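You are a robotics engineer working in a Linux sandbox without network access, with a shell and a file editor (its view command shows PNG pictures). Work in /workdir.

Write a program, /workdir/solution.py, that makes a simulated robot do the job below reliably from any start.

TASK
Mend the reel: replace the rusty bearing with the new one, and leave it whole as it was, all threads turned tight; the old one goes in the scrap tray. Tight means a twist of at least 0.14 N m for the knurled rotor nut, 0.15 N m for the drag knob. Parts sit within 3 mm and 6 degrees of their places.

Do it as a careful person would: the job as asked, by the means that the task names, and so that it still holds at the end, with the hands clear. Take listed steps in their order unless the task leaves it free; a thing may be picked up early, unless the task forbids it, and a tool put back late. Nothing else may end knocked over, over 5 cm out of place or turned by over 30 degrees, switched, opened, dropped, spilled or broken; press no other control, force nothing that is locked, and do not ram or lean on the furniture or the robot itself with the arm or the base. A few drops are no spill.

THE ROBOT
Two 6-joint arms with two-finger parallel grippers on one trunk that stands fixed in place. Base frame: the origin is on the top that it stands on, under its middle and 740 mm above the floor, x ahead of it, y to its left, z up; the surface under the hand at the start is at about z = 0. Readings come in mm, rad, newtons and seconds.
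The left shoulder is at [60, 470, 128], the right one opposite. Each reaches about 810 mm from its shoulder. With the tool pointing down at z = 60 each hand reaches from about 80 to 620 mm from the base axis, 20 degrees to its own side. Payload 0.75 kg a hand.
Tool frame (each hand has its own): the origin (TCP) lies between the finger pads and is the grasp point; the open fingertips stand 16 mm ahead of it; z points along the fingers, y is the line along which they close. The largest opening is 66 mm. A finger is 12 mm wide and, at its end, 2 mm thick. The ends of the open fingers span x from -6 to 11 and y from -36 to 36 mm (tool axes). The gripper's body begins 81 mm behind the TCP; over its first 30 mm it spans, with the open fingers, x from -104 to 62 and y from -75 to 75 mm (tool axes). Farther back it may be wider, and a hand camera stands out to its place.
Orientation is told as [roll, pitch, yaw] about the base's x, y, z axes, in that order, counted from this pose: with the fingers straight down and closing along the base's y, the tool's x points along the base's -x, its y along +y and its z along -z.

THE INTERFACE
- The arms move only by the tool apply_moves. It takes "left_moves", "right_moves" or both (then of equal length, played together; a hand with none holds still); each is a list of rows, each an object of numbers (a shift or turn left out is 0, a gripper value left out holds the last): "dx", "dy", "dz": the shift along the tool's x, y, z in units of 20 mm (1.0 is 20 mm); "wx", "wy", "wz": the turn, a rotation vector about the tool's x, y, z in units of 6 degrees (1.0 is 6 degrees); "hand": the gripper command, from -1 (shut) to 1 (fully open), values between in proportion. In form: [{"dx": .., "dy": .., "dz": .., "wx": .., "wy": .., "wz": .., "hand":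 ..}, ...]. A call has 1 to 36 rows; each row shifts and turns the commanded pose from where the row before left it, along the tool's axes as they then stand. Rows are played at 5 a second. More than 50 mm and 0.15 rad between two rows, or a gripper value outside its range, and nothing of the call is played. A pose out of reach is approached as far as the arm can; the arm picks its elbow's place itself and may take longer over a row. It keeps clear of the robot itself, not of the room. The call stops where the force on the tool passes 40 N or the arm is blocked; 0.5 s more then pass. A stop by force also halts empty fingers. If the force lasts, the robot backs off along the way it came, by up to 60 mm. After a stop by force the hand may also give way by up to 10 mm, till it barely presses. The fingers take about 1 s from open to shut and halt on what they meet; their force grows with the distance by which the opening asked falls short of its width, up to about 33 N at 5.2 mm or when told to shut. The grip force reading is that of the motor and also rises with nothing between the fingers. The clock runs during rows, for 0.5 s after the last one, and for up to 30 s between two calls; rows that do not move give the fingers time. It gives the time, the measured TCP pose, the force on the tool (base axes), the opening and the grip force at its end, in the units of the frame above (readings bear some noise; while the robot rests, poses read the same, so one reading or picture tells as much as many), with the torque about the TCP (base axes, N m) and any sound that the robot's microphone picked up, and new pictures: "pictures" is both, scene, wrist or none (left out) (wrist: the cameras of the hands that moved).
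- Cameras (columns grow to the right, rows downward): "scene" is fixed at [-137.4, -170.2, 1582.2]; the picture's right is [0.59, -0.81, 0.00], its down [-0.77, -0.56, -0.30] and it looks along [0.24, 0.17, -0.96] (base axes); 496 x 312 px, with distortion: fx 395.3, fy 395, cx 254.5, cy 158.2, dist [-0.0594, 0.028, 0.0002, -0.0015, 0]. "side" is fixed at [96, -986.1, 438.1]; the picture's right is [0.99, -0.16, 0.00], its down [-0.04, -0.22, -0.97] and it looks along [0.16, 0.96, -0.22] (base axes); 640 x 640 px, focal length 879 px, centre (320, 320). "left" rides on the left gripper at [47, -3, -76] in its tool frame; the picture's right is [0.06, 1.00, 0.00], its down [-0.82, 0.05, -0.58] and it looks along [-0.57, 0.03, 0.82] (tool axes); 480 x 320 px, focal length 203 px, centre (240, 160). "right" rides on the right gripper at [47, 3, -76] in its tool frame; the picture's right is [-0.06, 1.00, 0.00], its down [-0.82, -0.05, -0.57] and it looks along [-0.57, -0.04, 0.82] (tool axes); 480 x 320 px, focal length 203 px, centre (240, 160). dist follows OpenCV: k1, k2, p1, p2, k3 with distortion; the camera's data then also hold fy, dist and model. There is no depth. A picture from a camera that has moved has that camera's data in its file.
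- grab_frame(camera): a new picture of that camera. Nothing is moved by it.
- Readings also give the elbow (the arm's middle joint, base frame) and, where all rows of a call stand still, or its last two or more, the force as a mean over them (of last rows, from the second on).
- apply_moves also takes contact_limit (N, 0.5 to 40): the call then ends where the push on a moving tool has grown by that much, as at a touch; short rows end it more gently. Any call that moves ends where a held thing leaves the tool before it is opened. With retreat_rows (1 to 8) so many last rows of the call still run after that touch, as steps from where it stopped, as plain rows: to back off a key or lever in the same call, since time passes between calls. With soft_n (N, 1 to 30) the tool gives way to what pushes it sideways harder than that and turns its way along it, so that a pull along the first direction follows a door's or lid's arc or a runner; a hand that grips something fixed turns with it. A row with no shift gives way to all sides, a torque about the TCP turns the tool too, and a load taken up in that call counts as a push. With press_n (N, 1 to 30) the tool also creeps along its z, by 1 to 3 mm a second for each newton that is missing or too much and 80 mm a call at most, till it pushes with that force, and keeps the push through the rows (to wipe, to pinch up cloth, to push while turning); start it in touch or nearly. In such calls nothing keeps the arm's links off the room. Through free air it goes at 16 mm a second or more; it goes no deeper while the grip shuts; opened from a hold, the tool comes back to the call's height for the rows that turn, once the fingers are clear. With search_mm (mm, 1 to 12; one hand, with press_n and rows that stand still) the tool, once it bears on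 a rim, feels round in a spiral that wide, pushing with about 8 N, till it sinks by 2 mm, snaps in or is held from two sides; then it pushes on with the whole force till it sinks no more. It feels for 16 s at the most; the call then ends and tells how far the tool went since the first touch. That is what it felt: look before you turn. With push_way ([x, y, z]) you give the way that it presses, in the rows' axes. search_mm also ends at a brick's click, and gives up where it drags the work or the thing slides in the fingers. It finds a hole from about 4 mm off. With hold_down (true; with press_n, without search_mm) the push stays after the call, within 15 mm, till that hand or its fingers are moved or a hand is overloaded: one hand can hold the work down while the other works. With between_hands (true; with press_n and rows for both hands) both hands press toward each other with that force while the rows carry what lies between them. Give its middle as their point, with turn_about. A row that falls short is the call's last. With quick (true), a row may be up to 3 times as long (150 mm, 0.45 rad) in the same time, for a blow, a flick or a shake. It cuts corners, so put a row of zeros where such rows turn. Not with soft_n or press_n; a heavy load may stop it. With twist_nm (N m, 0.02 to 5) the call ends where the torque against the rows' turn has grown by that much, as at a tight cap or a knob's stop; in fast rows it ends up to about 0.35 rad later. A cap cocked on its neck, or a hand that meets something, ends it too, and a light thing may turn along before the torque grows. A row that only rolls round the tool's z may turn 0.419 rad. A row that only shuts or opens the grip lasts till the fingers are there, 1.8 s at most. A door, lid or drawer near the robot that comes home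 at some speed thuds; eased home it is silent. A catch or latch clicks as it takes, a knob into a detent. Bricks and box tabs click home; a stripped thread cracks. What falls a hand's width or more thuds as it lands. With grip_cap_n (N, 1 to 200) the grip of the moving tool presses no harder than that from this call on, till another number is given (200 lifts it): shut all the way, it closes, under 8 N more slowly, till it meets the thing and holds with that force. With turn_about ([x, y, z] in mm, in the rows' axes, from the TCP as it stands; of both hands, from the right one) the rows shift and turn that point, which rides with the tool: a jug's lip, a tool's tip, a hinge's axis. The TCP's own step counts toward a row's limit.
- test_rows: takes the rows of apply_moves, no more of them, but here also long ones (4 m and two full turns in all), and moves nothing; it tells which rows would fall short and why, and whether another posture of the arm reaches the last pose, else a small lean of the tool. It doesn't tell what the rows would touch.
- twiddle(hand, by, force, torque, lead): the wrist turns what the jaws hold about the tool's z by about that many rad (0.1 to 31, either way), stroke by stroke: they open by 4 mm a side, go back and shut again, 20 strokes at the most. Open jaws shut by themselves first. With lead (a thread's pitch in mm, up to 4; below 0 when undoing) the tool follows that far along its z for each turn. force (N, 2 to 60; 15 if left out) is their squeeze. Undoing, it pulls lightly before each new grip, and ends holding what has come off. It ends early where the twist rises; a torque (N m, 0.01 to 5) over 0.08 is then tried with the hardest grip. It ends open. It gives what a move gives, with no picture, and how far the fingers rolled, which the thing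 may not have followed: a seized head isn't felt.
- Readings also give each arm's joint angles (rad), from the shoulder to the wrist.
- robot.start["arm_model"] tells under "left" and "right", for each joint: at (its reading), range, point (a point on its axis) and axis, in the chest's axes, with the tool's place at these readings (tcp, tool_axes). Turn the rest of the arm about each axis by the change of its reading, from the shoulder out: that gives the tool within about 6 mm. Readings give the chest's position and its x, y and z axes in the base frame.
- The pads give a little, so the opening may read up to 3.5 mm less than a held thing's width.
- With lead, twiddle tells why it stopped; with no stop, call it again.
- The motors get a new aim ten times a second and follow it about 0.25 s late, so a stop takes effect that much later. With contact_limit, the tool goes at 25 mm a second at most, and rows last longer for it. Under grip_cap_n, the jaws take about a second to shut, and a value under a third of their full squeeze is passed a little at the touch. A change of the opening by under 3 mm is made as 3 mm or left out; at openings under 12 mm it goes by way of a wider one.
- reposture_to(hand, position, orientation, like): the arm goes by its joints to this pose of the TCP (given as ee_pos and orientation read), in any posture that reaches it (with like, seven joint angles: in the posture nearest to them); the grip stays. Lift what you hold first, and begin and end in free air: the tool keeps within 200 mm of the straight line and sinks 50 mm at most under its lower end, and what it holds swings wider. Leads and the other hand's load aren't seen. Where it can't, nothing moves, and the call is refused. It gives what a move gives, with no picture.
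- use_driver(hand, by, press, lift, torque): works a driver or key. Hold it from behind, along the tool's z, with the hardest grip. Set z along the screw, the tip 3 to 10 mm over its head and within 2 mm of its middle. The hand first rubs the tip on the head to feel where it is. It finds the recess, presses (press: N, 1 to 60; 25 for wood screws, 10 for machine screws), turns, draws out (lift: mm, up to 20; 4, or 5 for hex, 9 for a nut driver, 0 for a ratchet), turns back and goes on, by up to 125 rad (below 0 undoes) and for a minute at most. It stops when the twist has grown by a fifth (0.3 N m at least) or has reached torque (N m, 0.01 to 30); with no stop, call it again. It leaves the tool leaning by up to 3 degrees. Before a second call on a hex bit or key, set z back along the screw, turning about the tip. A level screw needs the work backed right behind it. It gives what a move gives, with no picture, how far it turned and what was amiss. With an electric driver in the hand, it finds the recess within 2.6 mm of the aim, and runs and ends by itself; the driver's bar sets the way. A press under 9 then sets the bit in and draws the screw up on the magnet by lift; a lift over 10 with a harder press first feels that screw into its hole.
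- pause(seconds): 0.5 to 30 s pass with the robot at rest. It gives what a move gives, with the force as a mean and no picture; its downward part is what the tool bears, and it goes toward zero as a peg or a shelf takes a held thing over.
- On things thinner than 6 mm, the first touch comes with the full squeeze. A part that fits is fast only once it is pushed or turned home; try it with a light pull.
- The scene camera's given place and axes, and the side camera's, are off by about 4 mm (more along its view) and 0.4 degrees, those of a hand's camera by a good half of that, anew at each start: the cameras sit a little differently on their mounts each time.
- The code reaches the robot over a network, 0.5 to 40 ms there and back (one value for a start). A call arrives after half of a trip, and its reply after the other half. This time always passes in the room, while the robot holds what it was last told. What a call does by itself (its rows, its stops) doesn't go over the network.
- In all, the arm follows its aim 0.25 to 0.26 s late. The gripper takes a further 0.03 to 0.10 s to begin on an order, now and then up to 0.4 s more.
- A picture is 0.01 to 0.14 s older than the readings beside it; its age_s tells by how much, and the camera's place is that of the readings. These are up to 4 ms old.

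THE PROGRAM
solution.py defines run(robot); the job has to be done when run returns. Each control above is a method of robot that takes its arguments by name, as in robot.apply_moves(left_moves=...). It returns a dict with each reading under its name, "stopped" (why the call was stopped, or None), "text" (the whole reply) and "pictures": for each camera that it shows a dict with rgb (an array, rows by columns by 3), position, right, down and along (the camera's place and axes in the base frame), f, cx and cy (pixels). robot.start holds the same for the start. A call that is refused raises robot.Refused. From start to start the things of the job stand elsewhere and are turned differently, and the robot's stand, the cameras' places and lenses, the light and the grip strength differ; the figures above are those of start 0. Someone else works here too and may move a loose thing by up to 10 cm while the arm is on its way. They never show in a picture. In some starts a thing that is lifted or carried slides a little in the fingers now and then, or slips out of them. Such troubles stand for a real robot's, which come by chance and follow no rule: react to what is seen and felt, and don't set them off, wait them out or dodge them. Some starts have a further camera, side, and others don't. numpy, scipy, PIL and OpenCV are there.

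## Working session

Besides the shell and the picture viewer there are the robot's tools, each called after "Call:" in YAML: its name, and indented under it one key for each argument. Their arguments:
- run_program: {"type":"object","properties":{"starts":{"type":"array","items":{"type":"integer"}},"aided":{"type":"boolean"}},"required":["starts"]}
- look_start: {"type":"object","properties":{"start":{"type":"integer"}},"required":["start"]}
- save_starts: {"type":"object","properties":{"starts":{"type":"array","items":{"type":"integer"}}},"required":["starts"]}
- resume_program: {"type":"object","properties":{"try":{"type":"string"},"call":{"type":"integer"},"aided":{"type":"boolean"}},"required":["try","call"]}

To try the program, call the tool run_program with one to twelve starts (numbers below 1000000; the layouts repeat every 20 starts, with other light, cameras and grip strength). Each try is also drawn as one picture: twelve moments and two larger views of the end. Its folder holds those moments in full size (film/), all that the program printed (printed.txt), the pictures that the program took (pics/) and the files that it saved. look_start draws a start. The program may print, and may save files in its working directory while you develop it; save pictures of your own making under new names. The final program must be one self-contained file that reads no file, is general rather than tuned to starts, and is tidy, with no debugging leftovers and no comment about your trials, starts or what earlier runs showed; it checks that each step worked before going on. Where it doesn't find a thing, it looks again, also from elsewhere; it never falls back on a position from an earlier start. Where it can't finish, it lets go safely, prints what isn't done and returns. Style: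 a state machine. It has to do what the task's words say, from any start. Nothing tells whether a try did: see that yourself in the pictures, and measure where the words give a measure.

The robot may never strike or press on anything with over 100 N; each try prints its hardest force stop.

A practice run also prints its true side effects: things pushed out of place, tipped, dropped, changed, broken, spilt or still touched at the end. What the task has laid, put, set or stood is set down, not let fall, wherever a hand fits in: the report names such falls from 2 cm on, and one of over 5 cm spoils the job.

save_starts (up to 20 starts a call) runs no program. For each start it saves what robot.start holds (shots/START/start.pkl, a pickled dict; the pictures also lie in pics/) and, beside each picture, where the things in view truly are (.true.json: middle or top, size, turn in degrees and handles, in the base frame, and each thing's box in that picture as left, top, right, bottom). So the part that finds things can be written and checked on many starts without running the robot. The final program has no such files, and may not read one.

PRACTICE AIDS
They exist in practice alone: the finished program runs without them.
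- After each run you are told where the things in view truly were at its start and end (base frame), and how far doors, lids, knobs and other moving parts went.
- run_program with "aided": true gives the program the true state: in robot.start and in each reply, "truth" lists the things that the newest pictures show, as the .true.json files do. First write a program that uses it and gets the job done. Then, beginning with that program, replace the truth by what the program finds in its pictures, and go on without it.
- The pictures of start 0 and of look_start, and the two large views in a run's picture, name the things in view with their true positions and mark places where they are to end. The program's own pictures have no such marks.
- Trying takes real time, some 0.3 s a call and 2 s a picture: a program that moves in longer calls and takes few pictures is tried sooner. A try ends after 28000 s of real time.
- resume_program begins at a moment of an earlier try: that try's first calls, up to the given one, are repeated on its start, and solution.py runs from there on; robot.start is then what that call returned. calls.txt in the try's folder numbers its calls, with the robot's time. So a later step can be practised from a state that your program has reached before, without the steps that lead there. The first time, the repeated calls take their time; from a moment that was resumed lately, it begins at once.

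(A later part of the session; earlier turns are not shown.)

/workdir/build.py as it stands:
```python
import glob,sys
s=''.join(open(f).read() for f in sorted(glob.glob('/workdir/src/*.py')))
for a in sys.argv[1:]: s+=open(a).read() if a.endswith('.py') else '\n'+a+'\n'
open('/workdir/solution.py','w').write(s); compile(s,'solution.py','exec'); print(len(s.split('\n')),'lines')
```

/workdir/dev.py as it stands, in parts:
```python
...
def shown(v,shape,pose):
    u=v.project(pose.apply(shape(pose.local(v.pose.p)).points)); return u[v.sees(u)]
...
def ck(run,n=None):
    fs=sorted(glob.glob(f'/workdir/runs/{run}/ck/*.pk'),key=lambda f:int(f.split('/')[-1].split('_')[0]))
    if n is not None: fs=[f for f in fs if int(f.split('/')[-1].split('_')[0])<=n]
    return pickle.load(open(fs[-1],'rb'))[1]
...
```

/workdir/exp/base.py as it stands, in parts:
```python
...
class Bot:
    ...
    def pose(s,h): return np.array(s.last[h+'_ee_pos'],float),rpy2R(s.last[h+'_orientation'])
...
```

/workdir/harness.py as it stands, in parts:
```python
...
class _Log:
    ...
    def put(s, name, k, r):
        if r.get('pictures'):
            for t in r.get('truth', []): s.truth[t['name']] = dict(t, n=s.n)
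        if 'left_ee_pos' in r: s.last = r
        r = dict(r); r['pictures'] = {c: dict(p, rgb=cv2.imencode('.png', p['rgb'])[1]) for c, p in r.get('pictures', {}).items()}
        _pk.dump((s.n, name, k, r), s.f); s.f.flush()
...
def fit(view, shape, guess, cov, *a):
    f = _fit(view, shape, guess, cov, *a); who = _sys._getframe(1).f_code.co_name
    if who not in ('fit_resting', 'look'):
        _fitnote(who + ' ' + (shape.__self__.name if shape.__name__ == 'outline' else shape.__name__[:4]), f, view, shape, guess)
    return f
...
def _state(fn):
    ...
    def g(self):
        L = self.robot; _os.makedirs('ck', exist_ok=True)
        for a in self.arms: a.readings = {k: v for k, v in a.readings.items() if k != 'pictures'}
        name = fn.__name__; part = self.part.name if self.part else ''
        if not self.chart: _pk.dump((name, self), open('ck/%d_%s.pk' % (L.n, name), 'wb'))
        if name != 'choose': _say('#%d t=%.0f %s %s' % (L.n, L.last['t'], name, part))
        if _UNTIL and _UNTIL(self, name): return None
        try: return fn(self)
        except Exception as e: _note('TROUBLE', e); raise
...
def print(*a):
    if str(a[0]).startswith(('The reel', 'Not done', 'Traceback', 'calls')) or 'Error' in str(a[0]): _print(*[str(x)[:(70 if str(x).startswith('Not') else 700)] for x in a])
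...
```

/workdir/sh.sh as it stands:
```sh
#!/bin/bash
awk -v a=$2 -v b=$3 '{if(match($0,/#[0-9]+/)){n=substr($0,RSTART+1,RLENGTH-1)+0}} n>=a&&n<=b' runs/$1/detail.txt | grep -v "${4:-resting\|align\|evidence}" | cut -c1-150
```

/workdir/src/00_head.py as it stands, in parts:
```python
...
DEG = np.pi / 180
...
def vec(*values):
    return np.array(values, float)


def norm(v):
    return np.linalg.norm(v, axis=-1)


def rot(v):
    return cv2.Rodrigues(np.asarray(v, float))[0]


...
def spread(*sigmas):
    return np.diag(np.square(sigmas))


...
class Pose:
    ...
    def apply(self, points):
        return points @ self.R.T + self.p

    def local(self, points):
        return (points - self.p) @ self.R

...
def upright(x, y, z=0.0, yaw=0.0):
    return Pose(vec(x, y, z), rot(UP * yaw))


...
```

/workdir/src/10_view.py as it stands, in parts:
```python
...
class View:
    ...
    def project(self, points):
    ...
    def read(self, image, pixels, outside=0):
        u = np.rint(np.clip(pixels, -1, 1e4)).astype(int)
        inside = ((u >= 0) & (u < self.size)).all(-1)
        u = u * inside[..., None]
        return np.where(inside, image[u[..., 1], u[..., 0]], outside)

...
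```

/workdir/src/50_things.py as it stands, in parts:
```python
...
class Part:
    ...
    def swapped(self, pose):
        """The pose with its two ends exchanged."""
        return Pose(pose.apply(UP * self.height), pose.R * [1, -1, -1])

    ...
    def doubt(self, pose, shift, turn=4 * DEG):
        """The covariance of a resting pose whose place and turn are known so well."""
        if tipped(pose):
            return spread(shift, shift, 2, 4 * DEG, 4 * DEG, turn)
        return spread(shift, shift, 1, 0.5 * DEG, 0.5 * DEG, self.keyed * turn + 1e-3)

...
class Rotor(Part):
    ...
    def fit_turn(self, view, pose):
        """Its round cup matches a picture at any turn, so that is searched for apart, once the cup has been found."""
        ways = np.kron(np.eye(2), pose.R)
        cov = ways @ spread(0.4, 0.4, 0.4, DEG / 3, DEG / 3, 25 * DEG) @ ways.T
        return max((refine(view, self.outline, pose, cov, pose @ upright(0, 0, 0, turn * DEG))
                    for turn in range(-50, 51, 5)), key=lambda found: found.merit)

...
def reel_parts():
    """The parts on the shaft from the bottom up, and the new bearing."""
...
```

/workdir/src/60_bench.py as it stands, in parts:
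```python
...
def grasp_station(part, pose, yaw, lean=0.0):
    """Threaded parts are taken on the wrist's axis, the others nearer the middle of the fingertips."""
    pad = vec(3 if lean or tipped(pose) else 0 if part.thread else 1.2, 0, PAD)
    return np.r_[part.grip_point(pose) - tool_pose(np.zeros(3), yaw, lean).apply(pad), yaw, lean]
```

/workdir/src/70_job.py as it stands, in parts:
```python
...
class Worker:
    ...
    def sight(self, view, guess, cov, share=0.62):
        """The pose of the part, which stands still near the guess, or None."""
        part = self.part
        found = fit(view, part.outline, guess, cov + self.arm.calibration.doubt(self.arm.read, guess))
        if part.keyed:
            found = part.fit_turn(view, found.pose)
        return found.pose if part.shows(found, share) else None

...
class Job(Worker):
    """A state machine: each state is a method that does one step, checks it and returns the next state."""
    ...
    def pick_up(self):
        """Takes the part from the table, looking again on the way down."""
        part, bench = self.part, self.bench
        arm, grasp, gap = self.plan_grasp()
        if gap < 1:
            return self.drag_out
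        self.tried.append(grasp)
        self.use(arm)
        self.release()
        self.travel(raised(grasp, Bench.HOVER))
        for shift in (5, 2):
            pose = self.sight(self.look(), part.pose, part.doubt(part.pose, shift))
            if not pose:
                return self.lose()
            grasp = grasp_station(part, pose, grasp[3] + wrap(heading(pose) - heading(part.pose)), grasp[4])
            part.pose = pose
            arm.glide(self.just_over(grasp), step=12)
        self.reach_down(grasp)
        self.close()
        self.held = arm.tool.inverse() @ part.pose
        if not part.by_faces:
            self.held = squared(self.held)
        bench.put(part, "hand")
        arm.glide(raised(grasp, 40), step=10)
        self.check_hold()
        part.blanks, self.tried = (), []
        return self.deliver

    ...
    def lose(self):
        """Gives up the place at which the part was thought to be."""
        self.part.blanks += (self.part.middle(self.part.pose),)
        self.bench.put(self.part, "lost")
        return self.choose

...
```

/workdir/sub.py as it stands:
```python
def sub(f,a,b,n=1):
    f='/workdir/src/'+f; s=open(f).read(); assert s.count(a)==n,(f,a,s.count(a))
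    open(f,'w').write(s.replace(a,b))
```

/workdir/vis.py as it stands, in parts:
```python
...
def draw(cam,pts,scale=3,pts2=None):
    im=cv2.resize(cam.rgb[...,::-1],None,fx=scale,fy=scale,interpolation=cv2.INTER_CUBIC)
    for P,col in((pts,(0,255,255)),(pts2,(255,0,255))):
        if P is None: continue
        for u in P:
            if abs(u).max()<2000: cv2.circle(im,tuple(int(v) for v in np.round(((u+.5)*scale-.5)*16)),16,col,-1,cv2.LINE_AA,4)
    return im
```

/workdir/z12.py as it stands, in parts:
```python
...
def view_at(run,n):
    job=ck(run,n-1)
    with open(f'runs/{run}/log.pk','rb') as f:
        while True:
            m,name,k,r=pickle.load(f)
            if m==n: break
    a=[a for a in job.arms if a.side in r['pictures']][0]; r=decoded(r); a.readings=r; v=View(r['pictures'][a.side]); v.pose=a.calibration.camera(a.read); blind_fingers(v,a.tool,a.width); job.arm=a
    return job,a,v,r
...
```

```bash
cd /workdir; du -s runs/* | awk '{split($2,a,"/"); split(a[2],b,"_"); s[b[1]]+=$1} END{for(k in s) print k, int(s[k]/1024)}' | sort | tr '\n' ' '; echo; du -sh runs/041_start96/*; cat src/40_arm.py
```

```text
002 8 003 57 004 10 005 4 006 9 007 22 008 19 009 8 010 71 011 2 012 1 013 6 014 1 015 4 016 1 017 13 018 66 019 28 020 22 021 12 022 46 023 11 024 44 025 1637 026 1 027 305 028 418 029 1 030 225 031 14835 032 5225 033 4956 034 15015 035 264 039 2414 040 408 041 16224 
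20K	runs/041_start96/calls.txt
1.3G	runs/041_start96/ck
32K	runs/041_start96/detail.txt
3.2M	runs/041_start96/film
1.5M	runs/041_start96/film.png
22M	runs/041_start96/log.pk
11M	runs/041_start96/o
20M	runs/041_start96/pics
4.0K	runs/041_start96/printed.txt
104K	runs/041_start96/solution.py


# ---------------------------------------------------------------- moving an arm

def station_poses(stations):
    """Tool positions and axes for stations: rows of x, y, z, yaw and lean."""
    stations = np.asarray(stations, float)
    axes = Rotation.from_euler("ZY", stations[..., 3:] * [1, -1]).as_matrix() @ TOOL_DOWN
    return stations[..., :3], axes


def station_of(tool, near):
    """The station of a tool pose, with the yaw that lies nearest to near."""
    yaw = near + wrap(np.arctan2(-tool.R[0, 1], tool.R[1, 1]) - near)
    return np.r_[tool.p, yaw, np.arctan2(-tool.R[2, 0], -tool.R[2, 2])]


def apart(a, b):
    """The way between stations, with turns counted as what they mean for the hand's body."""
    return norm((a - b) * [1, 1, 1, 100, 100])


def raised(station, by):
    return station + vec(0, 0, by, 0, 0)


def backed(station, by):
    """The station drawn back along the fingers."""
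    return station - np.r_[by * station_poses(station)[1][:, 2], 0, 0]


def at_height(station, z):
    return raised(station, z - station[2])


class Play:
    """A Kalman filter for how far each joint's aim must lead it before it moves.

    The state holds the error of the aim as it is reckoned here (6), each joint's sag (6) and friction (6),
    and how much the shoulder's sag and friction grow with the reach (2).
    """

    WANDER = vec(0.8, 2.2, 2.2, 1.2, 2.2, 1.8) / 1000
    NOISE = vec(1, 2, 2.5, 2, 3.5, 3.5) / 1000

    def __init__(self, linkage):
        self.linkage = linkage
        self.state = np.r_[np.zeros(6), 0, -16, -6, 0, -1, 0, 2, 17, 9, 2, 4, 4, -6, 2.5] / 1000
        self.cov = spread(*np.r_[np.zeros(6), 0.3, 5, 3, 1, 2, 1, 1, 3, 2.5, 1, 1.5, 1.5, 2, 1.5] / 1000)

    def restart(self, position):
        """The aim has been set anew, to about the pose that is read at this position."""
        lever = np.eye(6)
        lever[:3, 3:] = skew(position)
        self.state[:6] = self.cov[:6] = self.cov[:, :6] = 0
        self.cov[:6, :6] = lever @ spread(3, 3, 3, 0.01, 0.01, 0.01) @ lever.T

    def effect(self, joints, ways):
        pose, jacobian = self.linkage.forward(joints)
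        lever = np.eye(6)
        lever[:3, 3:] = -skew(pose.p)
        load = np.eye(6)[1] * (-jacobian[2, 1] - 400) / 100
        return np.c_[np.linalg.solve(jacobian, lever), np.eye(6), np.diag(ways), load, load * ways]

    def lead(self, joints, ways):
        return self.effect(joints, ways) @ self.state

    def forget(self, way):
        self.cov += min(way / 100 + 0.02, 1.5) * spread(*np.zeros(6), *self.WANDER, *0.15 * self.WANDER, 0, 0)

    def learn(self, joints, ways, leads):
        for row, lead, noise in itertools.compress(zip(self.effect(joints, ways), leads, self.NOISE), ways):
            scatter = np.sqrt(row @ self.cov @ row + noise ** 2)
            gain = self.cov @ row / scatter ** 2
            self.state += gain * np.clip(wrap(lead) - row @ self.state, -2.5 * scatter, 2.5 * scatter)
            self.cov -= np.outer(gain, row @ self.cov)


class Arm:
    """Moves one hand between stations, in true coordinates, making up for the joints' friction."""

    STILL = vec(0.7, 1.5, 1.5, 3, 3, 5) / 1000
    PUSH = 22           # N: a push from below that is well beyond the joints' friction

    def __init__(self, robot, side, readings):
        self.robot, self.side, self.readings = robot, side, readings
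        self.linkage = Linkage(readings["arm_model"][side], readings["chest position"])
        self.calibration = Calibration(self.linkage, self.read.inverse() @ View(readings["pictures"][side]).pose)
        self.play = Play(self.linkage)
        self.play.restart(self.read.p)
        self.aim = self.read
        self.calibrated = False

    def value(self, name):
        return self.readings[f"{self.side}_{name}"]

    @property
    def read(self):
        turn = Rotation.from_euler("xyz", self.value("orientation")).as_matrix()
        return Pose(vec(*self.value("ee_pos")), turn @ TOOL_DOWN)

    @property
    def tool(self):
        return self.calibration.tool(self.read)

    @property
    def width(self):
        return self.value("width")

    @property
    def joints(self):
        return self.linkage.joints(self.read)

    @property
    def station(self):
        return station_of(self.tool, self.joints[0] - self.joints[5])

    def readings_at(self, stations):
        """Nearly the positions and axes that are read at these stations."""
        position, axes = station_poses(stations)
        last = Pose(position[-1], axes[-1])
        read = self.calibration.reading(last)
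        return position + read.p - last.p, read.R @ last.R.T @ axes

    def limbs(self, stations, stretch=0.0):
        """Points along the arm's links at each station, and whether it is within easy reach plus the stretch."""
        linkage, (position, axes) = self.linkage, self.readings_at(stations)
        joints, elbow, wrist = linkage.inverse(position, axes)
        out = wrist - linkage.shoulder
        reached = ((norm(out) < linkage.span + stretch) & (norm(out[:, :2]) > 160 - stretch)
                   & (abs(joints[:, 0] - stations[:, 3]) < 2.9 + stretch / 100)
                   & ((joints > linkage.low + 0.02) & (joints < linkage.high - 0.02)).all(1))
        chain = [wrist + 70 * axes[..., 2], wrist, elbow, linkage.shoulder + 0 * elbow]
        points = [a + share * (b - a) for a, b in zip(chain, chain[1:]) for share in np.arange(0, 1, 0.125)]
        return np.stack(points, 1) + (stations[:, :3] - position)[:, None], reached

    def within_reach(self, stations):
        """The station or stations, drawn in toward the shoulder as far as is needed."""
        position, axes = self.readings_at(np.atleast_2d(stations))
        out = position - self.linkage.hand * axes[..., 2] - self.linkage.shoulder
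        room = np.sqrt(np.maximum((self.linkage.span - 1) ** 2 - out[:, 2:] ** 2, 0))
        shift = out[:, :2] * np.maximum(1 - room / norm(out[:, :2])[:, None], 0)
        return stations - np.pad(shift, ((0, 0), (0, 3))).reshape(np.shape(stations))

    def bearing(self, point):
        """The way from the shoulder to a point, seen from above."""
        return np.arctan2(*(point[:2] - self.linkage.shoulder[:2])[::-1])

    def send(self, rows, **options):
        """Plays rows; tells whether they were ended by the twist_nm given in the options."""
        for first in range(0, len(rows), 36):
            self.readings = self.robot.apply_moves(**{f"{self.side}_moves": rows[first:first + 36]}, **options)
            reason = self.readings["stopped"] or "out of reach" in self.readings["text"] and "short of its aim"
            if reason:
                self.aim = self.read
                self.play.restart(self.aim.p)
                if "twist_nm" in options and "torque" in reason:
                    return True
                raise Trouble(f"the {self.side} arm was {reason}")
        return False

    def rows_to(self, aim):
        twist = (self.aim.inverse() @ aim).minus(Pose(np.zeros(3)))
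        count = int(max(norm(twist[:3]) / 48, norm(twist[3:]) / 0.145)) + 1
        self.aim = aim
        turn = twist[3:] / count
        return [dict(zip(("dx", "dy", "dz", "wx", "wy", "wz"),
                         np.r_[twist[:3] @ rot(turn * i) / count / 20, turn / (6 * DEG)].tolist()))
                for i in range(count)]

    def glide(self, *targets, step=30.0, trust=8.0):
        """Goes straight from station to station, easing in at the last.

        A miss of less than trust is put down to friction and learnt from; a larger one to a touch.
        """
        here, path = self.station, []
        start = here
        for target in targets:
            count = int(max(norm(target[:3] - here[:3]) / step, abs(target[3:] - here[3:]).max() / 0.11) - 0.05) + 1
            path += list(np.linspace(here, target, count + 1)[1:])
            here = target
        if len(path) > 1:
            path[-1:] = [here + (path[-2] - here) * share for share in (0.5, 0.2, 0)]
        passed, aim, ways, rows = self.joints, self.linkage.joints(self.aim), np.zeros(6), []
        for station in path:
            joints = self.linkage.joints(self.calibration.reading(Pose(*station_poses(station))))
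            moves = abs(joints - passed) > self.STILL
            ways = np.where(moves, np.sign(joints - passed), ways)
            passed = np.where(moves, joints, passed)
            aim = np.where(ways != 0, joints + self.play.lead(joints, ways), aim)
            rows += self.rows_to(self.linkage.forward(aim)[0])
        self.send(rows)
        self.play.forget(norm(here[:3] - start[:3]))
        if norm(self.station[:3] - here[:3]) < trust:
            self.play.learn(self.joints, ways, aim - self.joints)

    def settle(self, target, within=0.6):
        """Corrects till the hand stands at a station."""
        for _ in range(5):
            miss = abs(self.station - target)
            if norm(miss[:2]) < within and miss[2] < 2 * within and miss[3:].max() < 2 * DEG:
                break
            self.glide(target)

    def creep(self, target, step=3.0, lag=4.0):
        """Sinks or rises to a station in short steps; tells whether something held it back."""
        z = self.station[2]
        way = np.sign(target[2] - z)
        for z in np.linspace(z, target[2], int(abs(target[2] - z) / step) + 2)[1:]:
            self.glide(at_height(target, z), trust=2.5)
            if way * (z - self.station[2]) > lag or self.value("ft_force")[2] > self.PUSH:
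                return True
        return False

    def slack(self):
        """Rows that take the push out of the joints and leave the hand where it is."""
        return self.rows_to(self.linkage.forward(self.joints + self.play.lead(self.joints, np.zeros(6)))[0])

    def roll(self, angle, step=0.4, **options):
        """Turns the hand about its own axis, anticlockwise from above."""
        count = int(abs(angle) / step) + 1
        self.aim = self.aim @ Pose(np.zeros(3), rot(-angle * UP))
        return self.send([{"wz": -angle / count / (6 * DEG)}] * count, **options)

    def grip(self, width, force=200):
        self.send(self.slack() + [{"hand": float(np.clip(width / 33 - 1, -1, 1))}], grip_cap_n=force)

    def look(self):
        """A picture from the hand's camera, with its true pose; at first the fingers in it tell how it sits."""
        self.send([{"dz": 0.0}], pictures="wrist")
        view, calibration = View(self.readings["pictures"][self.side]), self.calibration
        view.pose = calibration.camera(self.read)
        if not self.calibrated:
            doubt = calibration.doubt(self.read, self.tool, held=True)
            calibration.learn(self.read, view, fit_fingers(view, self.tool, self.width, doubt))
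            view.pose = calibration.camera(self.read)
        blind_fingers(view, self.tool, self.width)
        return view
```

```bash
cd /workdir; python - <<'E'
import glob,os
# thin out old checkpoints
for run in glob.glob('runs/0[0-3]*'):
    fs=sorted(glob.glob(run+'/ck/*.pk'),key=lambda f:int(f.split('/')[-1].split('_')[0]))
    if run.split('/')[1][:3] in ('039',): continue
    keep=set(fs[1:2]+fs[-1:]+fs[len(fs)//2:len(fs)//2+1])
    for f in fs:
        if f not in keep: os.remove(f)
from sub import sub
sub('70_job.py','''        """The pose of the part, which stands still near the guess, or None."""
        part = self.part
        found = fit(view, part.outline, guess, cov + self.arm.calibration.doubt(self.arm.read, guess))
        if part.keyed:
            found = part.fit_turn(view, found.pose)
''','''        """The pose of the part, which stands still near the guess, or None; a loose one may be the other way round."""
        part, cov = self.part, cov + self.arm.calibration.doubt(self.arm.read, guess)
        found = fit(view, part.outline, guess, cov)
        if part.keyed:
            found = part.fit_turn(view, found.pose)
        elif part.place == "table" and not part.two_way:
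            other = fit(view, part.outline, part.swapped(guess), cov)
            found = other if other.merit > found.merit + 3 else found
''')
sub('70_job.py','''                return self.lose()
            grasp = grasp_station(''','''                return self.lose()
            if pose.R[:, 2] @ part.pose.R[:, 2] < 0:
                bench.put(part, "table", pose)
                return self.choose
            grasp = grasp_station(''')
s=open('harness.py').read()
s=s.replace("        if not self.chart: _pk.dump(","        if self.scene is not None: self.scene.channels, self.scene.gaps = {}, {}\n        if not self.chart and name != 'deliver': _pk.dump(")
open('harness.py','w').write(s)
E
df -h . | tail -1; grep -n "scene" src/55_spot.py | head -20; ls runs/041_start103/ck | sort -n | sed -n 30,75p | tr '\n' ' '; ./sh.sh 041_start103 200 330 'align\|turn\|creep'
```

```text
/dev/vda        252G   26G   56G  32% /
265_deliver.pk 265_put_down.pk 278_choose.pk 278_reach_round.pk 290_lift_off.pk 307_deliver.pk 307_put_down.pk 321_choose.pk 321_pick_up.pk 348_recover.pk 351_choose.pk 351_miss.pk 355_choose.pk 355_pick_up.pk 369_deliver.pk 369_scrap.pk 385_choose.pk 385_pick_up.pk 402_deliver.pk 402_put_down.pk 416_choose.pk 416_pick_up.pk 431_deliver.pk 431_slide_on.pk 474_let_go.pk 478_choose.pk 478_pick_up.pk 494_deliver.pk 494_slide_on.pk 539_let_go.pk 542_choose.pk 542_pick_up.pk 556_deliver.pk 556_slide_on.pk 592_screw_on.pk 624_tighten.pk 655_let_go.pk 659_choose.pk 659_pick_up.pk 679_deliver.pk 679_put_down.pk 693_choose.pk 693_pick_up.pk 708_deliver.pk 708_slide_on.pk 835_recover.pk #205 t=353 lift_off rotor nut
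  #222 check_hold rotor nut sup 0.82 n 73 [-0.2  0.   0.4] [-0.7  1.5  0. ] held [-0.6 -0.1 38.4] 0.9
#222 t=368 deliver rotor nut
#222 t=368 put_down rotor nut
  spot [ 53.4 171.4   0. ]
  #224 check_hold rotor nut sup 0.84 n 76 [ 0.2 -0.   0.2] [-0.  -0.6 -0. ] held [-0.8 -0.2 38.2] 0.4
  #235 sight rotor nut sup 0.91 n 88 [0.5 0.2 1.1] [ 0.  -0.1 -0. ] at [ 54.3 171.6   1.1] tilt 0
#235 t=384 reach_round rotor
  #238 sight rotor sup 0.70 n 174 [0.1 0.1 0.4] [ 0.1 -1.3 -0.2] at [192.  103.6  90.4] tilt 1
#247 t=399 lift_off rotor
  #265 check_hold rotor sup 0.73 n 167 [-0.9 -0.1 -0.3] [ 0.1  0.3 -0.2] held [ 2.   0.1 28.2] 0.2
#265 t=412 deliver rotor
#265 t=412 put_down rotor
  spot [ 21.7 250.8   0. ]
  #267 check_hold rotor sup 0.71 n 162 [-0.2  0.   0. ] [0.  0.2 0. ] held [ 2.2  0.1 28.2] 0.4
  #278 sight rotor sup 0.76 n 200 [ 1.5 -1.5  1.3] [-0.3 -1.2 -0.6] at [ 22.9 248.6   1.3] tilt 1
#278 t=429 reach_round rusty bearing
  #281 sight rusty bearing sup 0.93 n 100 [ 0.   0.1 -0.3] [ 0.1  0.  -0. ] at [191.9 103.6  94.7] tilt 0
#290 t=444 lift_off rusty bearing
  #307 check_hold rusty bearing sup 0.88 n 107 [-0.5 -0.1 -0.6] [0. 0. 0.] held [ 1.9  0.1 24. ] -0.1
#307 t=456 deliver rusty bearing
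#307 t=456 put_down rusty bearing
  spot [116.9  -3.2   0. ]
  #309 check_hold rusty bearing sup 0.92 n 112 [ 0.3  0.  -1. ] [-0.  -0.5  0. ] held [ 1.5  0.1 25.1] -0.6
  #321 sight rusty bearing sup 0.97 n 142 [ 1.2 -0.  -0.8] [-0.  -0.2  0. ] at [118.4  -4.6  -0.8] tilt 0
#321 t=475 pick_up rusty bearing
  grasp right [119.2  -3.7  22.7] [45.4  0. ] gap 15.7
```

```bash
cd /workdir; cat src/55_spot.py; cat smoke.py | head -60
```

```text
# ---------------------------------------------------------------- finding things from afar by their colours

COLOURS = ("other", "dark", "wood", "white", "grey", "blue", "red", "green")


def in_work_area(points):
    return ((points[:, :2] > (-60, -560)) & (points[:, :2] < (640, 680))).all(1)


def grid(x, y, step, z=0.0):
    """Points that fill a rectangle, edges included, at most a step apart."""
    xs, ys = (np.linspace(low, high, int(np.ceil((high - low) / step)) + 1) for low, high in (x, y))
    return np.array([(a, b, z) for a in xs for b in ys])


def border(x, y, step, z=0.0):
    points = grid(x, y, step, z)
    return points[np.isin(points[:, 0], x) | np.isin(points[:, 1], y)]


def colour_labels(view):
    """Each pixel's place in COLOURS, with the light judged from the table's wood."""
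    image = cv2.GaussianBlur(view.rgb, (0, 0), 0.6) + 1
    pixels = view.project(grid((60, 450), (-400, 400), 15))
    table = image[tuple(np.int32(pixels[view.sees(pixels)]).T[::-1])]
    table = table[table[:, 0] > 1.4 * table[:, 2]]
    if len(table) > 20:
        image *= vec(145, 108, 74) / np.median(table, 0)
    red, green, blue = np.moveaxis(image, -1, 0)
    tests = (red < 85, (red > 1.12 * green) & (green > 1.22 * blue), (blue > 120) & (blue > 0.7 * red),
             (blue > 0.75 * red) & (red < 125), (blue > 1.05 * red) & (blue > 45),
             red > 1.7 * green, (green > 1.1 * red) & (green > 1.12 * blue))
    labels = np.zeros(red.shape, int)
    for label, test in enumerate(tests, 1):
        labels[test] = label
    return labels * (view.blind == 0)


@dataclass
class Pattern:
    """How a thing looks from afar: groups of its points, each with what the colours there count."""
    colour: str
    groups: list
    enough: float
    turn: float = np.pi     # how far it may be turned either way

    def score(self, view, labels, places):
        turns = Rotation.from_euler("z", places[:, 2:]).as_matrix().transpose(0, 2, 1)
        total = 0
        for points, counts in self.groups:
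            seen = view.read(labels, view.project(points @ turns + (places * [1, 1, 0])[:, None]))
            total = total + np.array([counts.get(colour, 0) for colour in COLOURS])[seen].mean(1)
        return total * in_work_area(places)

    def spot(self, view):
        """The upright pose on the table that suits the picture best, or None."""
        labels, random = colour_labels(view), np.random.default_rng(0)
        points = self.groups[0][0]
        pixels = np.r_[np.argwhere(labels == COLOURS.index(self.colour))[:, ::-1], [(0, 0)]]
        seeds = view.on_level(pixels, points[:, 2].mean())
        seeds = seeds[in_work_area(seeds)]
        if not len(seeds):
            return None
        places = np.c_[random.choice(seeds, 4000)[:, :2], random.uniform(-self.turn, self.turn, 4000)]
        size = np.ptp(points[:, 1])
        for scatter in (0.2, 0.12, 0.07, 0.04, 0.02, 0.01):
            best = places[np.argsort(-self.score(view, labels, places))[:50]]
            noise = random.standard_normal((1000, 3)) * vec(size, size, 2) * scatter
            places = np.r_[best, np.tile(best, (20, 1)) + noise]
        scores = self.score(view, labels, places)
        x, y, yaw = places[scores.argmax()]
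        return upright(x, y, 0, yaw) if scores.max() > self.enough else None


class ReelPattern(Pattern):
    def spot(self, view):
        """Colours only tell where the plate is; the reel's outline, tried at every turn about that, has to match."""
        rough, middle = super().spot(view), upright(np.mean(PLATE_X), 0)
        if not rough:
            return None
        guesses = [rough @ middle @ upright(0, 0, 0, turn * DEG) @ middle.inverse() for turn in range(0, 360, 10)]
        fits = [fit(view, reel_outline, guess, spread(9, 9, 0.01, 1e-4, 1e-4, 4 * DEG), 600, 2) for guess in guesses]
        found = max(fits, key=lambda found: found.merit)
        return found.pose if found.support > 0.6 else None


def leaflet_face(points):
    """Points on the leaflet's sloping face, from their distances up it and across it."""
    up, across, _ = points.T
    return np.c_[LEAFLET_FRONT + up * np.cos(LEAFLET_SLOPE), across, up * np.sin(LEAFLET_SLOPE)]


def leaflet_solids(leaflet):
    return [Solid(leaflet, (LEAFLET_FRONT, 97), (-210, 210), 4, 268, (1 / np.tan(LEAFLET_SLOPE), 0.15))]


LEAFLET_FRONT, LEAFLET_SLOPE = -96.0, 62 * DEG
PATTERNS = {
    "reel": ReelPattern("green", [(grid((-33, 123), (-58, 58), 12, 6), {"green": 1, "grey": 0.5, "wood": -0.5}),
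                                  (border((-45, 136), (-70, 70), 10, 4), {"green": -1, "grey": -0.5})], 0.25),
    "tray": Pattern("red", [(grid((-55, 55), (-45, 45), 10, 24), {"red": 1}),
                            (border((-67, 67), (-57, 57), 10, 24), {"red": -0.7})], 0.6),
    "new bearing": Pattern("grey", [(ring(9, 16, 16).points, {"blue": 1, "grey": 0.7}),
                                    (ring(24, 4, 24).points, {"wood": 1, "green": 0.8, "red": 0.8, "grey": -1})], 1.3),
    "leaflet": Pattern("white", [(leaflet_face(grid((8, 289), (-202, 202), 25)), {"white": 1, "wood": -1}),
                                 (leaflet_face(border((-10, 307), (-220, 220), 16)), {"white": -1})], 0.25, 60 * DEG)}


# ---------------------------------------------------------------- searching the table for a part

class Chart:
    """A search for a lost part: how likely it still is at each place of the table, and what has been tried."""

    CELL = 2.5

    def __init__(self, part, solids):
        self.part = part
        self.points = np.moveaxis(np.mgrid[-170:640:self.CELL, -560:680:self.CELL, 10:11], 0, -1)[:, :, 0]
        self.hope = np.exp(-norm((self.points - part.pose.p)[..., :2]) / 120) + 0.01
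        for solid in solids:
            self.hope[solid.distance(self.points) < 0] = 0
        self.eyes = []      # where the camera has been
        self.suspects = []  # points that are worth a closer look
        self.rounds = 0
        self.compared = False

    def near(self, point, radius):
        return norm((self.points - point)[..., :2]) < radius

    def worth(self, points):
        """The weight of a sign at these points: less far from where the part was last, or where it was not found."""
        blanks = sum(norm((points - blank)[..., :2]) < 0.6 * self.part.width for blank in self.part.blanks)
        return 0.5 ** blanks * np.interp(norm((points - self.part.pose.p)[..., :2]), (120, 500), (1, 0.7))

    def next_point(self):
        """The place to look at next."""
        hope = cv2.GaussianBlur(self.hope, (0, 0), 30 / self.CELL) * np.sqrt(self.hope)
        point = self.points[np.unravel_index(hope.argmax(), hope.shape)]
        self.hope[self.near(point, 40)] *= 0.3
        return point

    def compare(self, before, after):
        """Raises the hope where a fixed camera's second view differs from its first over about the part's size."""
        pixels, size = after.project(self.points), self.part.width / self.CELL
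        change = cv2.remap(np.log((after.rgb + 10) / (before.rgb + 10)), np.float32(pixels), None, cv2.INTER_LINEAR)
        change *= (before.sees(pixels) & after.sees(pixels))[..., None]
        change = norm(cv2.GaussianBlur(change, (0, 0), size / 4) - cv2.GaussianBlur(change, (0, 0), size))
        self.hope += 300 * np.maximum(change - 0.1, 0)
        self.compared = True

    def spots(self, view, count=6):
        """The places that differ most from what is round them; the rest of the view counts as searched."""
        pixels, size = view.project(self.points), self.part.width
        seen = view.sees(pixels) & (norm(self.points - view.pose.p) < 480)
        self.hope[seen] *= 0.1
        if not seen.any():
            return
        image = np.uint8(cv2.remap(view.rgb, np.float32(pixels), None, cv2.INTER_LINEAR))
        image[~seen] = np.median(image[seen], 0)
        usual = cv2.medianBlur(image, 2 * int(1.2 * size / self.CELL) + 1)
        odd = np.minimum(norm(np.log((image + 10.0) / (usual + 10.0))), 0.8) * seen
        odd = cv2.GaussianBlur(odd, (0, 0), size / self.CELL / 4) * self.worth(self.points)
        for _ in range(count):
            if odd.max() > 0.11:
                point = self.points[np.unravel_index(odd.argmax(), odd.shape)]
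                odd[self.near(point, size)] = 0
                yield point
"""Replays the replies of an earlier try to solution.py, to catch crashes."""
import pickle,runpy,os,sys,cv2
os.makedirs('/tmp/smoke',exist_ok=True); os.chdir('/tmp/smoke')
f=open('/workdir/runs/022_start26/log.pk','rb')
def nxt():
    n,name,k,r=pickle.load(f); r=dict(r); r['pictures']={c:dict(p,rgb=cv2.imdecode(p['rgb'],1)) for c,p in r['pictures'].items()}; return n,r
class R:
    class Refused(Exception): pass
    start=nxt()[1]
    def __getattr__(s,name):
        def g(**k):
            n,r=nxt()
            if n>=24: print('smoke ok'); os._exit(0)
            return r
        return g
runpy.run_path('/workdir/solution.py')['run'](R())
```

```bash
cd /workdir; cat > exp/h7.py <<'E'
_RESUME=('041_start103',693,'choose')
def _hook(job):
    L=job.robot
    b=job.bench; sp=[p for p in b.parts if p.name=='spool'][0]; sp.stripes=(5,10.2,17)
    Job.survey=Job.choose; job.run()
_HOOK=_hook
E
python build.py harness.py && python -u smoke.py 2>&1 | tail -3; python build.py harness.py exp/h7.py; head -3 runs/041_start103/calls.txt; sed -n 690,695p runs/041_start103/calls.txt | cut -c1-100
```

```text
2230 lines
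  File "/workdir/smoke.py", line 4, in <module>
    f=open('/workdir/runs/022_start26/log.pk','rb')
FileNotFoundError: [Errno 2] No such file or directory: '/workdir/runs/022_start26/log.pk'
2236 lines
1 3.4 s apply_moves
2 4.1 s apply_moves
3 4.1 s grab_frame
690 922.1 s apply_moves
691 923.8 s apply_moves
692 925.7 s apply_moves
693 926.4 s apply_moves
694 927.9 s apply_moves
695 931.7 s apply_moves
```

```bash
cd /workdir; sed -i 's/022_start26/041_start96/' smoke.py; python build.py harness.py && python -u smoke.py 2>&1 | tail -3; python build.py harness.py exp/h7.py
```

```text
2230 lines
smoke ok
2236 lines
```

Call:
resume_program:
  try: "041_start103"
  call: 693
  aided: true

```text
start 103: the program ran to its end; ended at 1276 s after 255 calls; force stops 0; side effects: none; picture: runs/042_start103/film.png
truly, at the start (base frame, mm): new bearing middle [92.0, -132.0, 8.0], turned -61.0 degrees; reel rotor middle [200.0, 84.0, 120.0], turned -90.0 degrees; loaded spool middle [200.0, 100.0, 149.0], turned -90.0 degrees; drag pack middle [200.0, 100.0, 178.0], turned -90.0 degrees; drag knob middle [200.0, 100.0, 198.0], turned -90.0 degrees; scrap tray inside top [222.0, -184.0, 4.0], turned -90.0 degrees; leaflet middle [464.0, 304.0, 133.0], turned -85.0 degrees; scrap tray middle [222.0, -184.0, 15.0], turned -90.0 degrees
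truly, at the end (base frame, mm): new bearing middle [200.0, 100.0, 103.0], turned -103.0 degrees; reel rotor middle [201.0, 84.0, 120.0], turned -89.0 degrees; loaded spool middle [200.0, 99.0, 149.0], turned -12.0 degrees; drag pack middle [200.0, 99.0, 178.0], turned -82.0 degrees; drag knob middle [200.0, 100.0, 198.0], turned 12.0 degrees; rusty bearing middle [223.0, -184.0, 12.0], turned -99.0 degrees; scrap tray inside top [222.0, -184.0, 4.0], turned -90.0 degrees; leaflet middle [464.0, 304.0, 133.0], turned -85.0 degrees; scrap tray middle [222.0, -184.0, 15.0], turned -90.0 degrees
The reel is mended; the rusty bearing is in the tray.
```

```bash
cd /workdir; ./sh.sh 042_start103 690 830 'align\|turn\|creep'
```

```text
#693 t=926 pick_up spool
  grasp left [116.9 251.9  44.9] [-37.6   0. ] gap 17.7
  #696 sight spool sup 0.82 n 65 [-0.3  1.  -0. ] [-0.3 -0.   0. ] at [115.5 253.6   0.9] tilt 0
  #696 sight spool sup 0.87 n 98 [-0.6  1.3  0.9] [-0.5 -0.5  0. ] at [115.5 254.   47.8] tilt 179
#696 t=932 pick_up spool
  grasp left [110.8 254.3  25.1] [-7.6 40. ] gap 19.6
  #699 sight spool sup 0.70 n 67 [-3.4 -0.6  0.5] [ 0.  -0.7  0. ] at [112.  253.4  48.2] tilt 179
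  #699 sight spool sup 0.70 n 69 [ 0.6 -0.9 -1.3] [0.3 0.2 0. ] at [116.2 252.7   0.5] tilt 0
  #701 sight spool sup 0.71 n 71 [ 0.3 -0.2 -0.9] [-0.2 -1.   0. ] at [112.3 253.2  47.3] tilt 178
  #701 sight spool sup 0.57 n 77 [ 4.3 -0.3 -1.8] [ 0.2  0.5 -0. ] at [117.  252.7   0.4] tilt 0
  #715 check_hold spool sup 0.84 n 89 [ 9.4 -1.  -1.7] [ 0.2  3.7 -0.2] held [-23.4   0.2  -7.5] -138.2
#715 t=951 deliver spool
#715 t=951 put_down spool
  spot [243.8 346.    0. ]
  #717 check_hold spool sup 0.86 n 89 [-0.2  0.2  0.1] [-0.  0.  0.] held [-23.3   0.4  -7.6] -138.2
#737 t=975 miss spool
  #738 resting spool sup 0.71 n 115 [-15.1   6.1  26.4] [0. 0. 0.] at [244.9 343.6  26.4] tilt 91
  #738 resting spool sup 0.53 n 82 [27.6 39.5 26.5] [0. 0. 0.] at [242.6 339.5  26.5] tilt 91
  #738 resting spool sup 0.94 n 30 [41.8  3.2 26.6] [0. 0. 0.] at [361.8 438.2  26.6] tilt 66
  #738 resting spool sup 0.61 n 28 [-12.9 -22.4  44.4] [0. 0. 0.] at [ 67.1 300.1  44.4] tilt 111
  #738 resting spool sup 0.00 n 0 [ 0.  0. 45.] [0. 0. 0.] at [247.5 487.5  45. ] tilt 180
  #738 resting spool sup 0.40 n 27 [-25.2  42.5  28.9] [0. 0. 0.] at [179.8 400.   28.9] tilt 87
  evidence 11.7 [232.3 324.4  26.1] far 154
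  evidence 2.1 [229.9 320.3  26.2] far 155
#738 t=976 search spool
#738 t=976 inspect spool
  #741 resting spool sup 0.75 n 101 [15.6 20.5 26.4] [0. 0. 0.] at [247.9 344.8  26.4] tilt 92
  evidence 11.9 [235.2 325.7  25.7] far 145
#741 t=986 pick_up spool
  grasp left [227.  313.4  35.7] [56.3 40. ] gap 15.1
  #744 sight spool sup 0.71 n 97 [0.9 2.7 0.3] [-2.8 -2.5 -0.1] at [248.8 347.6  26.7] tilt 91
  #744 sight spool sup 0.55 n 84 [-0.9  0.4  1. ] [-3.9 -0.4 -0.4] at [221.5 307.   26. ] tilt 91
  #746 sight spool sup 0.81 n 122 [-2.8 -2.8  0.1] [-1.   1.6  0.7] at [246.  344.8  26.8] tilt 89
  #746 sight spool sup 0.49 n 43 [-3.4 -4.9  2.7] [-2.1  1.4 -0. ] at [219.9 304.4  28.7] tilt 92
  #759 check_hold spool sup 0.89 n 55 [-0.4 -0.8  1.2] [-0.1 -0.2 -0.2] held [-21.9  -0.1  31.3] -49.2
#759 t=1007 deliver spool
#759 t=1007 put_down spool
  spot [116.9 250.8   0. ]
  #761 check_hold spool sup 0.92 n 61 [0.  0.  0.3] [-0.1 -0.   0.1] held [-21.7  -0.1  31. ] -49.2
  #773 sight spool sup 0.84 n 69 [-2.2 -2.1  1.4] [-0.2  0.2  0. ] at [114.5 246.9   1.4] tilt 0
  #773 sight spool sup 0.54 n 62 [-1.7 -1.8  2.1] [-0.3  0.6  0. ] at [114.9 247.2  48.1] tilt 179
#773 t=1024 pick_up spool
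  grasp left [115.6 246.3  45.4] [-33.5   0. ] gap 16.8
  #776 sight spool sup 0.90 n 71 [ 0.7 -0.2 -0.7] [-0.  0. -0.] at [115.1 246.8   0.7] tilt 0
  #776 sight spool sup 0.51 n 58 [ 0.5 -0.   0. ] [-0.1 -0.3  0. ] at [115.2 247.   47.4] tilt 180
  #778 sight spool sup 0.96 n 75 [-0.1 -0.  -0.6] [ 0.  -0.1 -0. ] at [115.1 246.7   0.1] tilt 0
  #778 sight spool sup 0.55 n 62 [-0.3  0.1  0.1] [-0.1 -0.4  0. ] at [115.  247.   46.7] tilt 180
  #788 check_hold spool sup 0.94 n 60 [ 0.4 -0.1  0.1] [ 0.  -0.1 -0. ] held [ 0.8  0.2 43.6] -0.0
#788 t=1042 deliver spool
#788 t=1042 slide_on spool
  #790 check_hold spool sup 0.85 n 56 [-0.3 -0.   0.2] [-0.1  0.3  0. ] held [ 1.1  0.1 43.5] 0.3
#823 t=1071 let_go spool
  #827 sight spool sup 0.86 n 63 [ 0.4 -0.4 -0.4] [ 0.2 -0.8  0. ] at [192.3 103.  125.6] tilt 1
#827 t=1076 pick_up drag pack
  grasp left [ 68.7 122.5  20.4] [-165.1    0. ] gap 16.0
  #830 sight drag pack sup 0.80 n 66 [ 1.8  0.5 -0.1] [-0.  -0.1 -0. ] at [ 71.7 123.3   0.8] tilt 0
```

```bash
cd /workdir; cat > z14.py <<'E'
from z12 import *
stack,new=reel_parts(); part=stack[3]; ims=[]
for n,g in ((699,Pose(vec(115.5,254,46),rot([np.pi,0,0]))),(701,Pose(vec(115.5,254,46),rot([np.pi,0,0]))),(715,None),(746,None),(759,None),(773,upright(114.5,246.9,0))):
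    run='042_start103'
    job,a,v,r=view_at(run,n) if n>696 else None
    if g is None:
        j2=ck(run,n); p=[p for p in j2.bench.parts if p.name=='spool'][0]; g=p.pose if n!=746 else Pose(vec(246,344.8,26.8),p.pose.R if 0 else [p for p in job.bench.parts if p.name=='spool'][0].pose.R)
    f=fit(v,part.outline,g,spread(2,2,2,2*DEG,2*DEG,2*DEG),3000)
    u=shown(v,part.outline,f.pose); c=np.clip(u.mean(0).astype(int),(70,70),(410,250))
    ims.append(draw(v,[u],4,(c[0]-70,c[1]-70,c[0]+70,c[1]+70),'%d %.2f'%(n,f.support)))
    e=f.pose.local(v.pose.p); w=e[:2]/norm(e[:2])
    zs=np.arange(-1,47,.25); px=v.project(f.pose.apply(np.array([(*28.6*w,z) for z in zs])))
    cc=cv2.remap(v.rgb,np.float32(px[None]),None,cv2.INTER_CUBIC)[0]; s=norm(cc[2:]-cc[:-2])
    print(n,f.pose.p,'%.2f'%f.support,[(float(zs[i+1]),int(s[i])) for i in range(1,len(s)-1) if s[i]>=s[i-1] and s[i]>s[i+1] and s[i]>6])
cv2.imwrite('v/a.jpg',np.vstack([np.hstack(ims[:3]),np.hstack(ims[3:])]))
E
python z14.py
```

```text
699 [113.   253.28  47.44] 0.76 [(0.75, 82), (2.25, 89), (3.0, 8)]
701 [118.32 252.63  45.59] 0.64 [(0.25, 8), (1.25, 6), (1.75, 6), (3.0, 8), (4.25, 19), (5.0, 114), (6.0, 15), (9.0, 6), (10.25, 81), (13.5, 8), (14.25, 8), (16.75, 15), (20.25, 8), (24.25, 7), (30.5, 177), (31.25, 19)]
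715 [122.08 251.81  85.24] 0.88 [(0.0, 148), (0.75, 141), (1.5, 11), (2.25, 21), (3.0, 14), (5.0, 115), (6.75, 8), (7.5, 6), (8.5, 6), (10.25, 97), (11.25, 17), (13.0, 6), (13.5, 9), (14.75, 6), (17.0, 83), (17.5, 45), (19.5, 6), (22.5, 7), (24.5, 7), (26.5, 6), (27.0, 7), (28.25, 9), (31.75, 7), (33.25, 6), (35.25, 9), (37.75, 7), (38.5, 7), (39.25, 8), (41.25, 7), (45.75, 51)]
746 [246.39 343.45  29.22] 0.73 [(3.75, 24), (4.25, 24), (7.0, 8), (8.75, 26), (11.25, 8), (12.5, 11), (14.75, 69), (16.5, 13), (17.25, 6), (19.0, 77), (20.75, 7), (42.25, 7), (43.25, 9), (45.25, 37)]
759 [245.87 343.98  67.35] 0.88 []
773 [113.82 246.67   1.09] 0.87 [(43.5, 39), (44.25, 42), (45.0, 42), (46.0, 32)]
```

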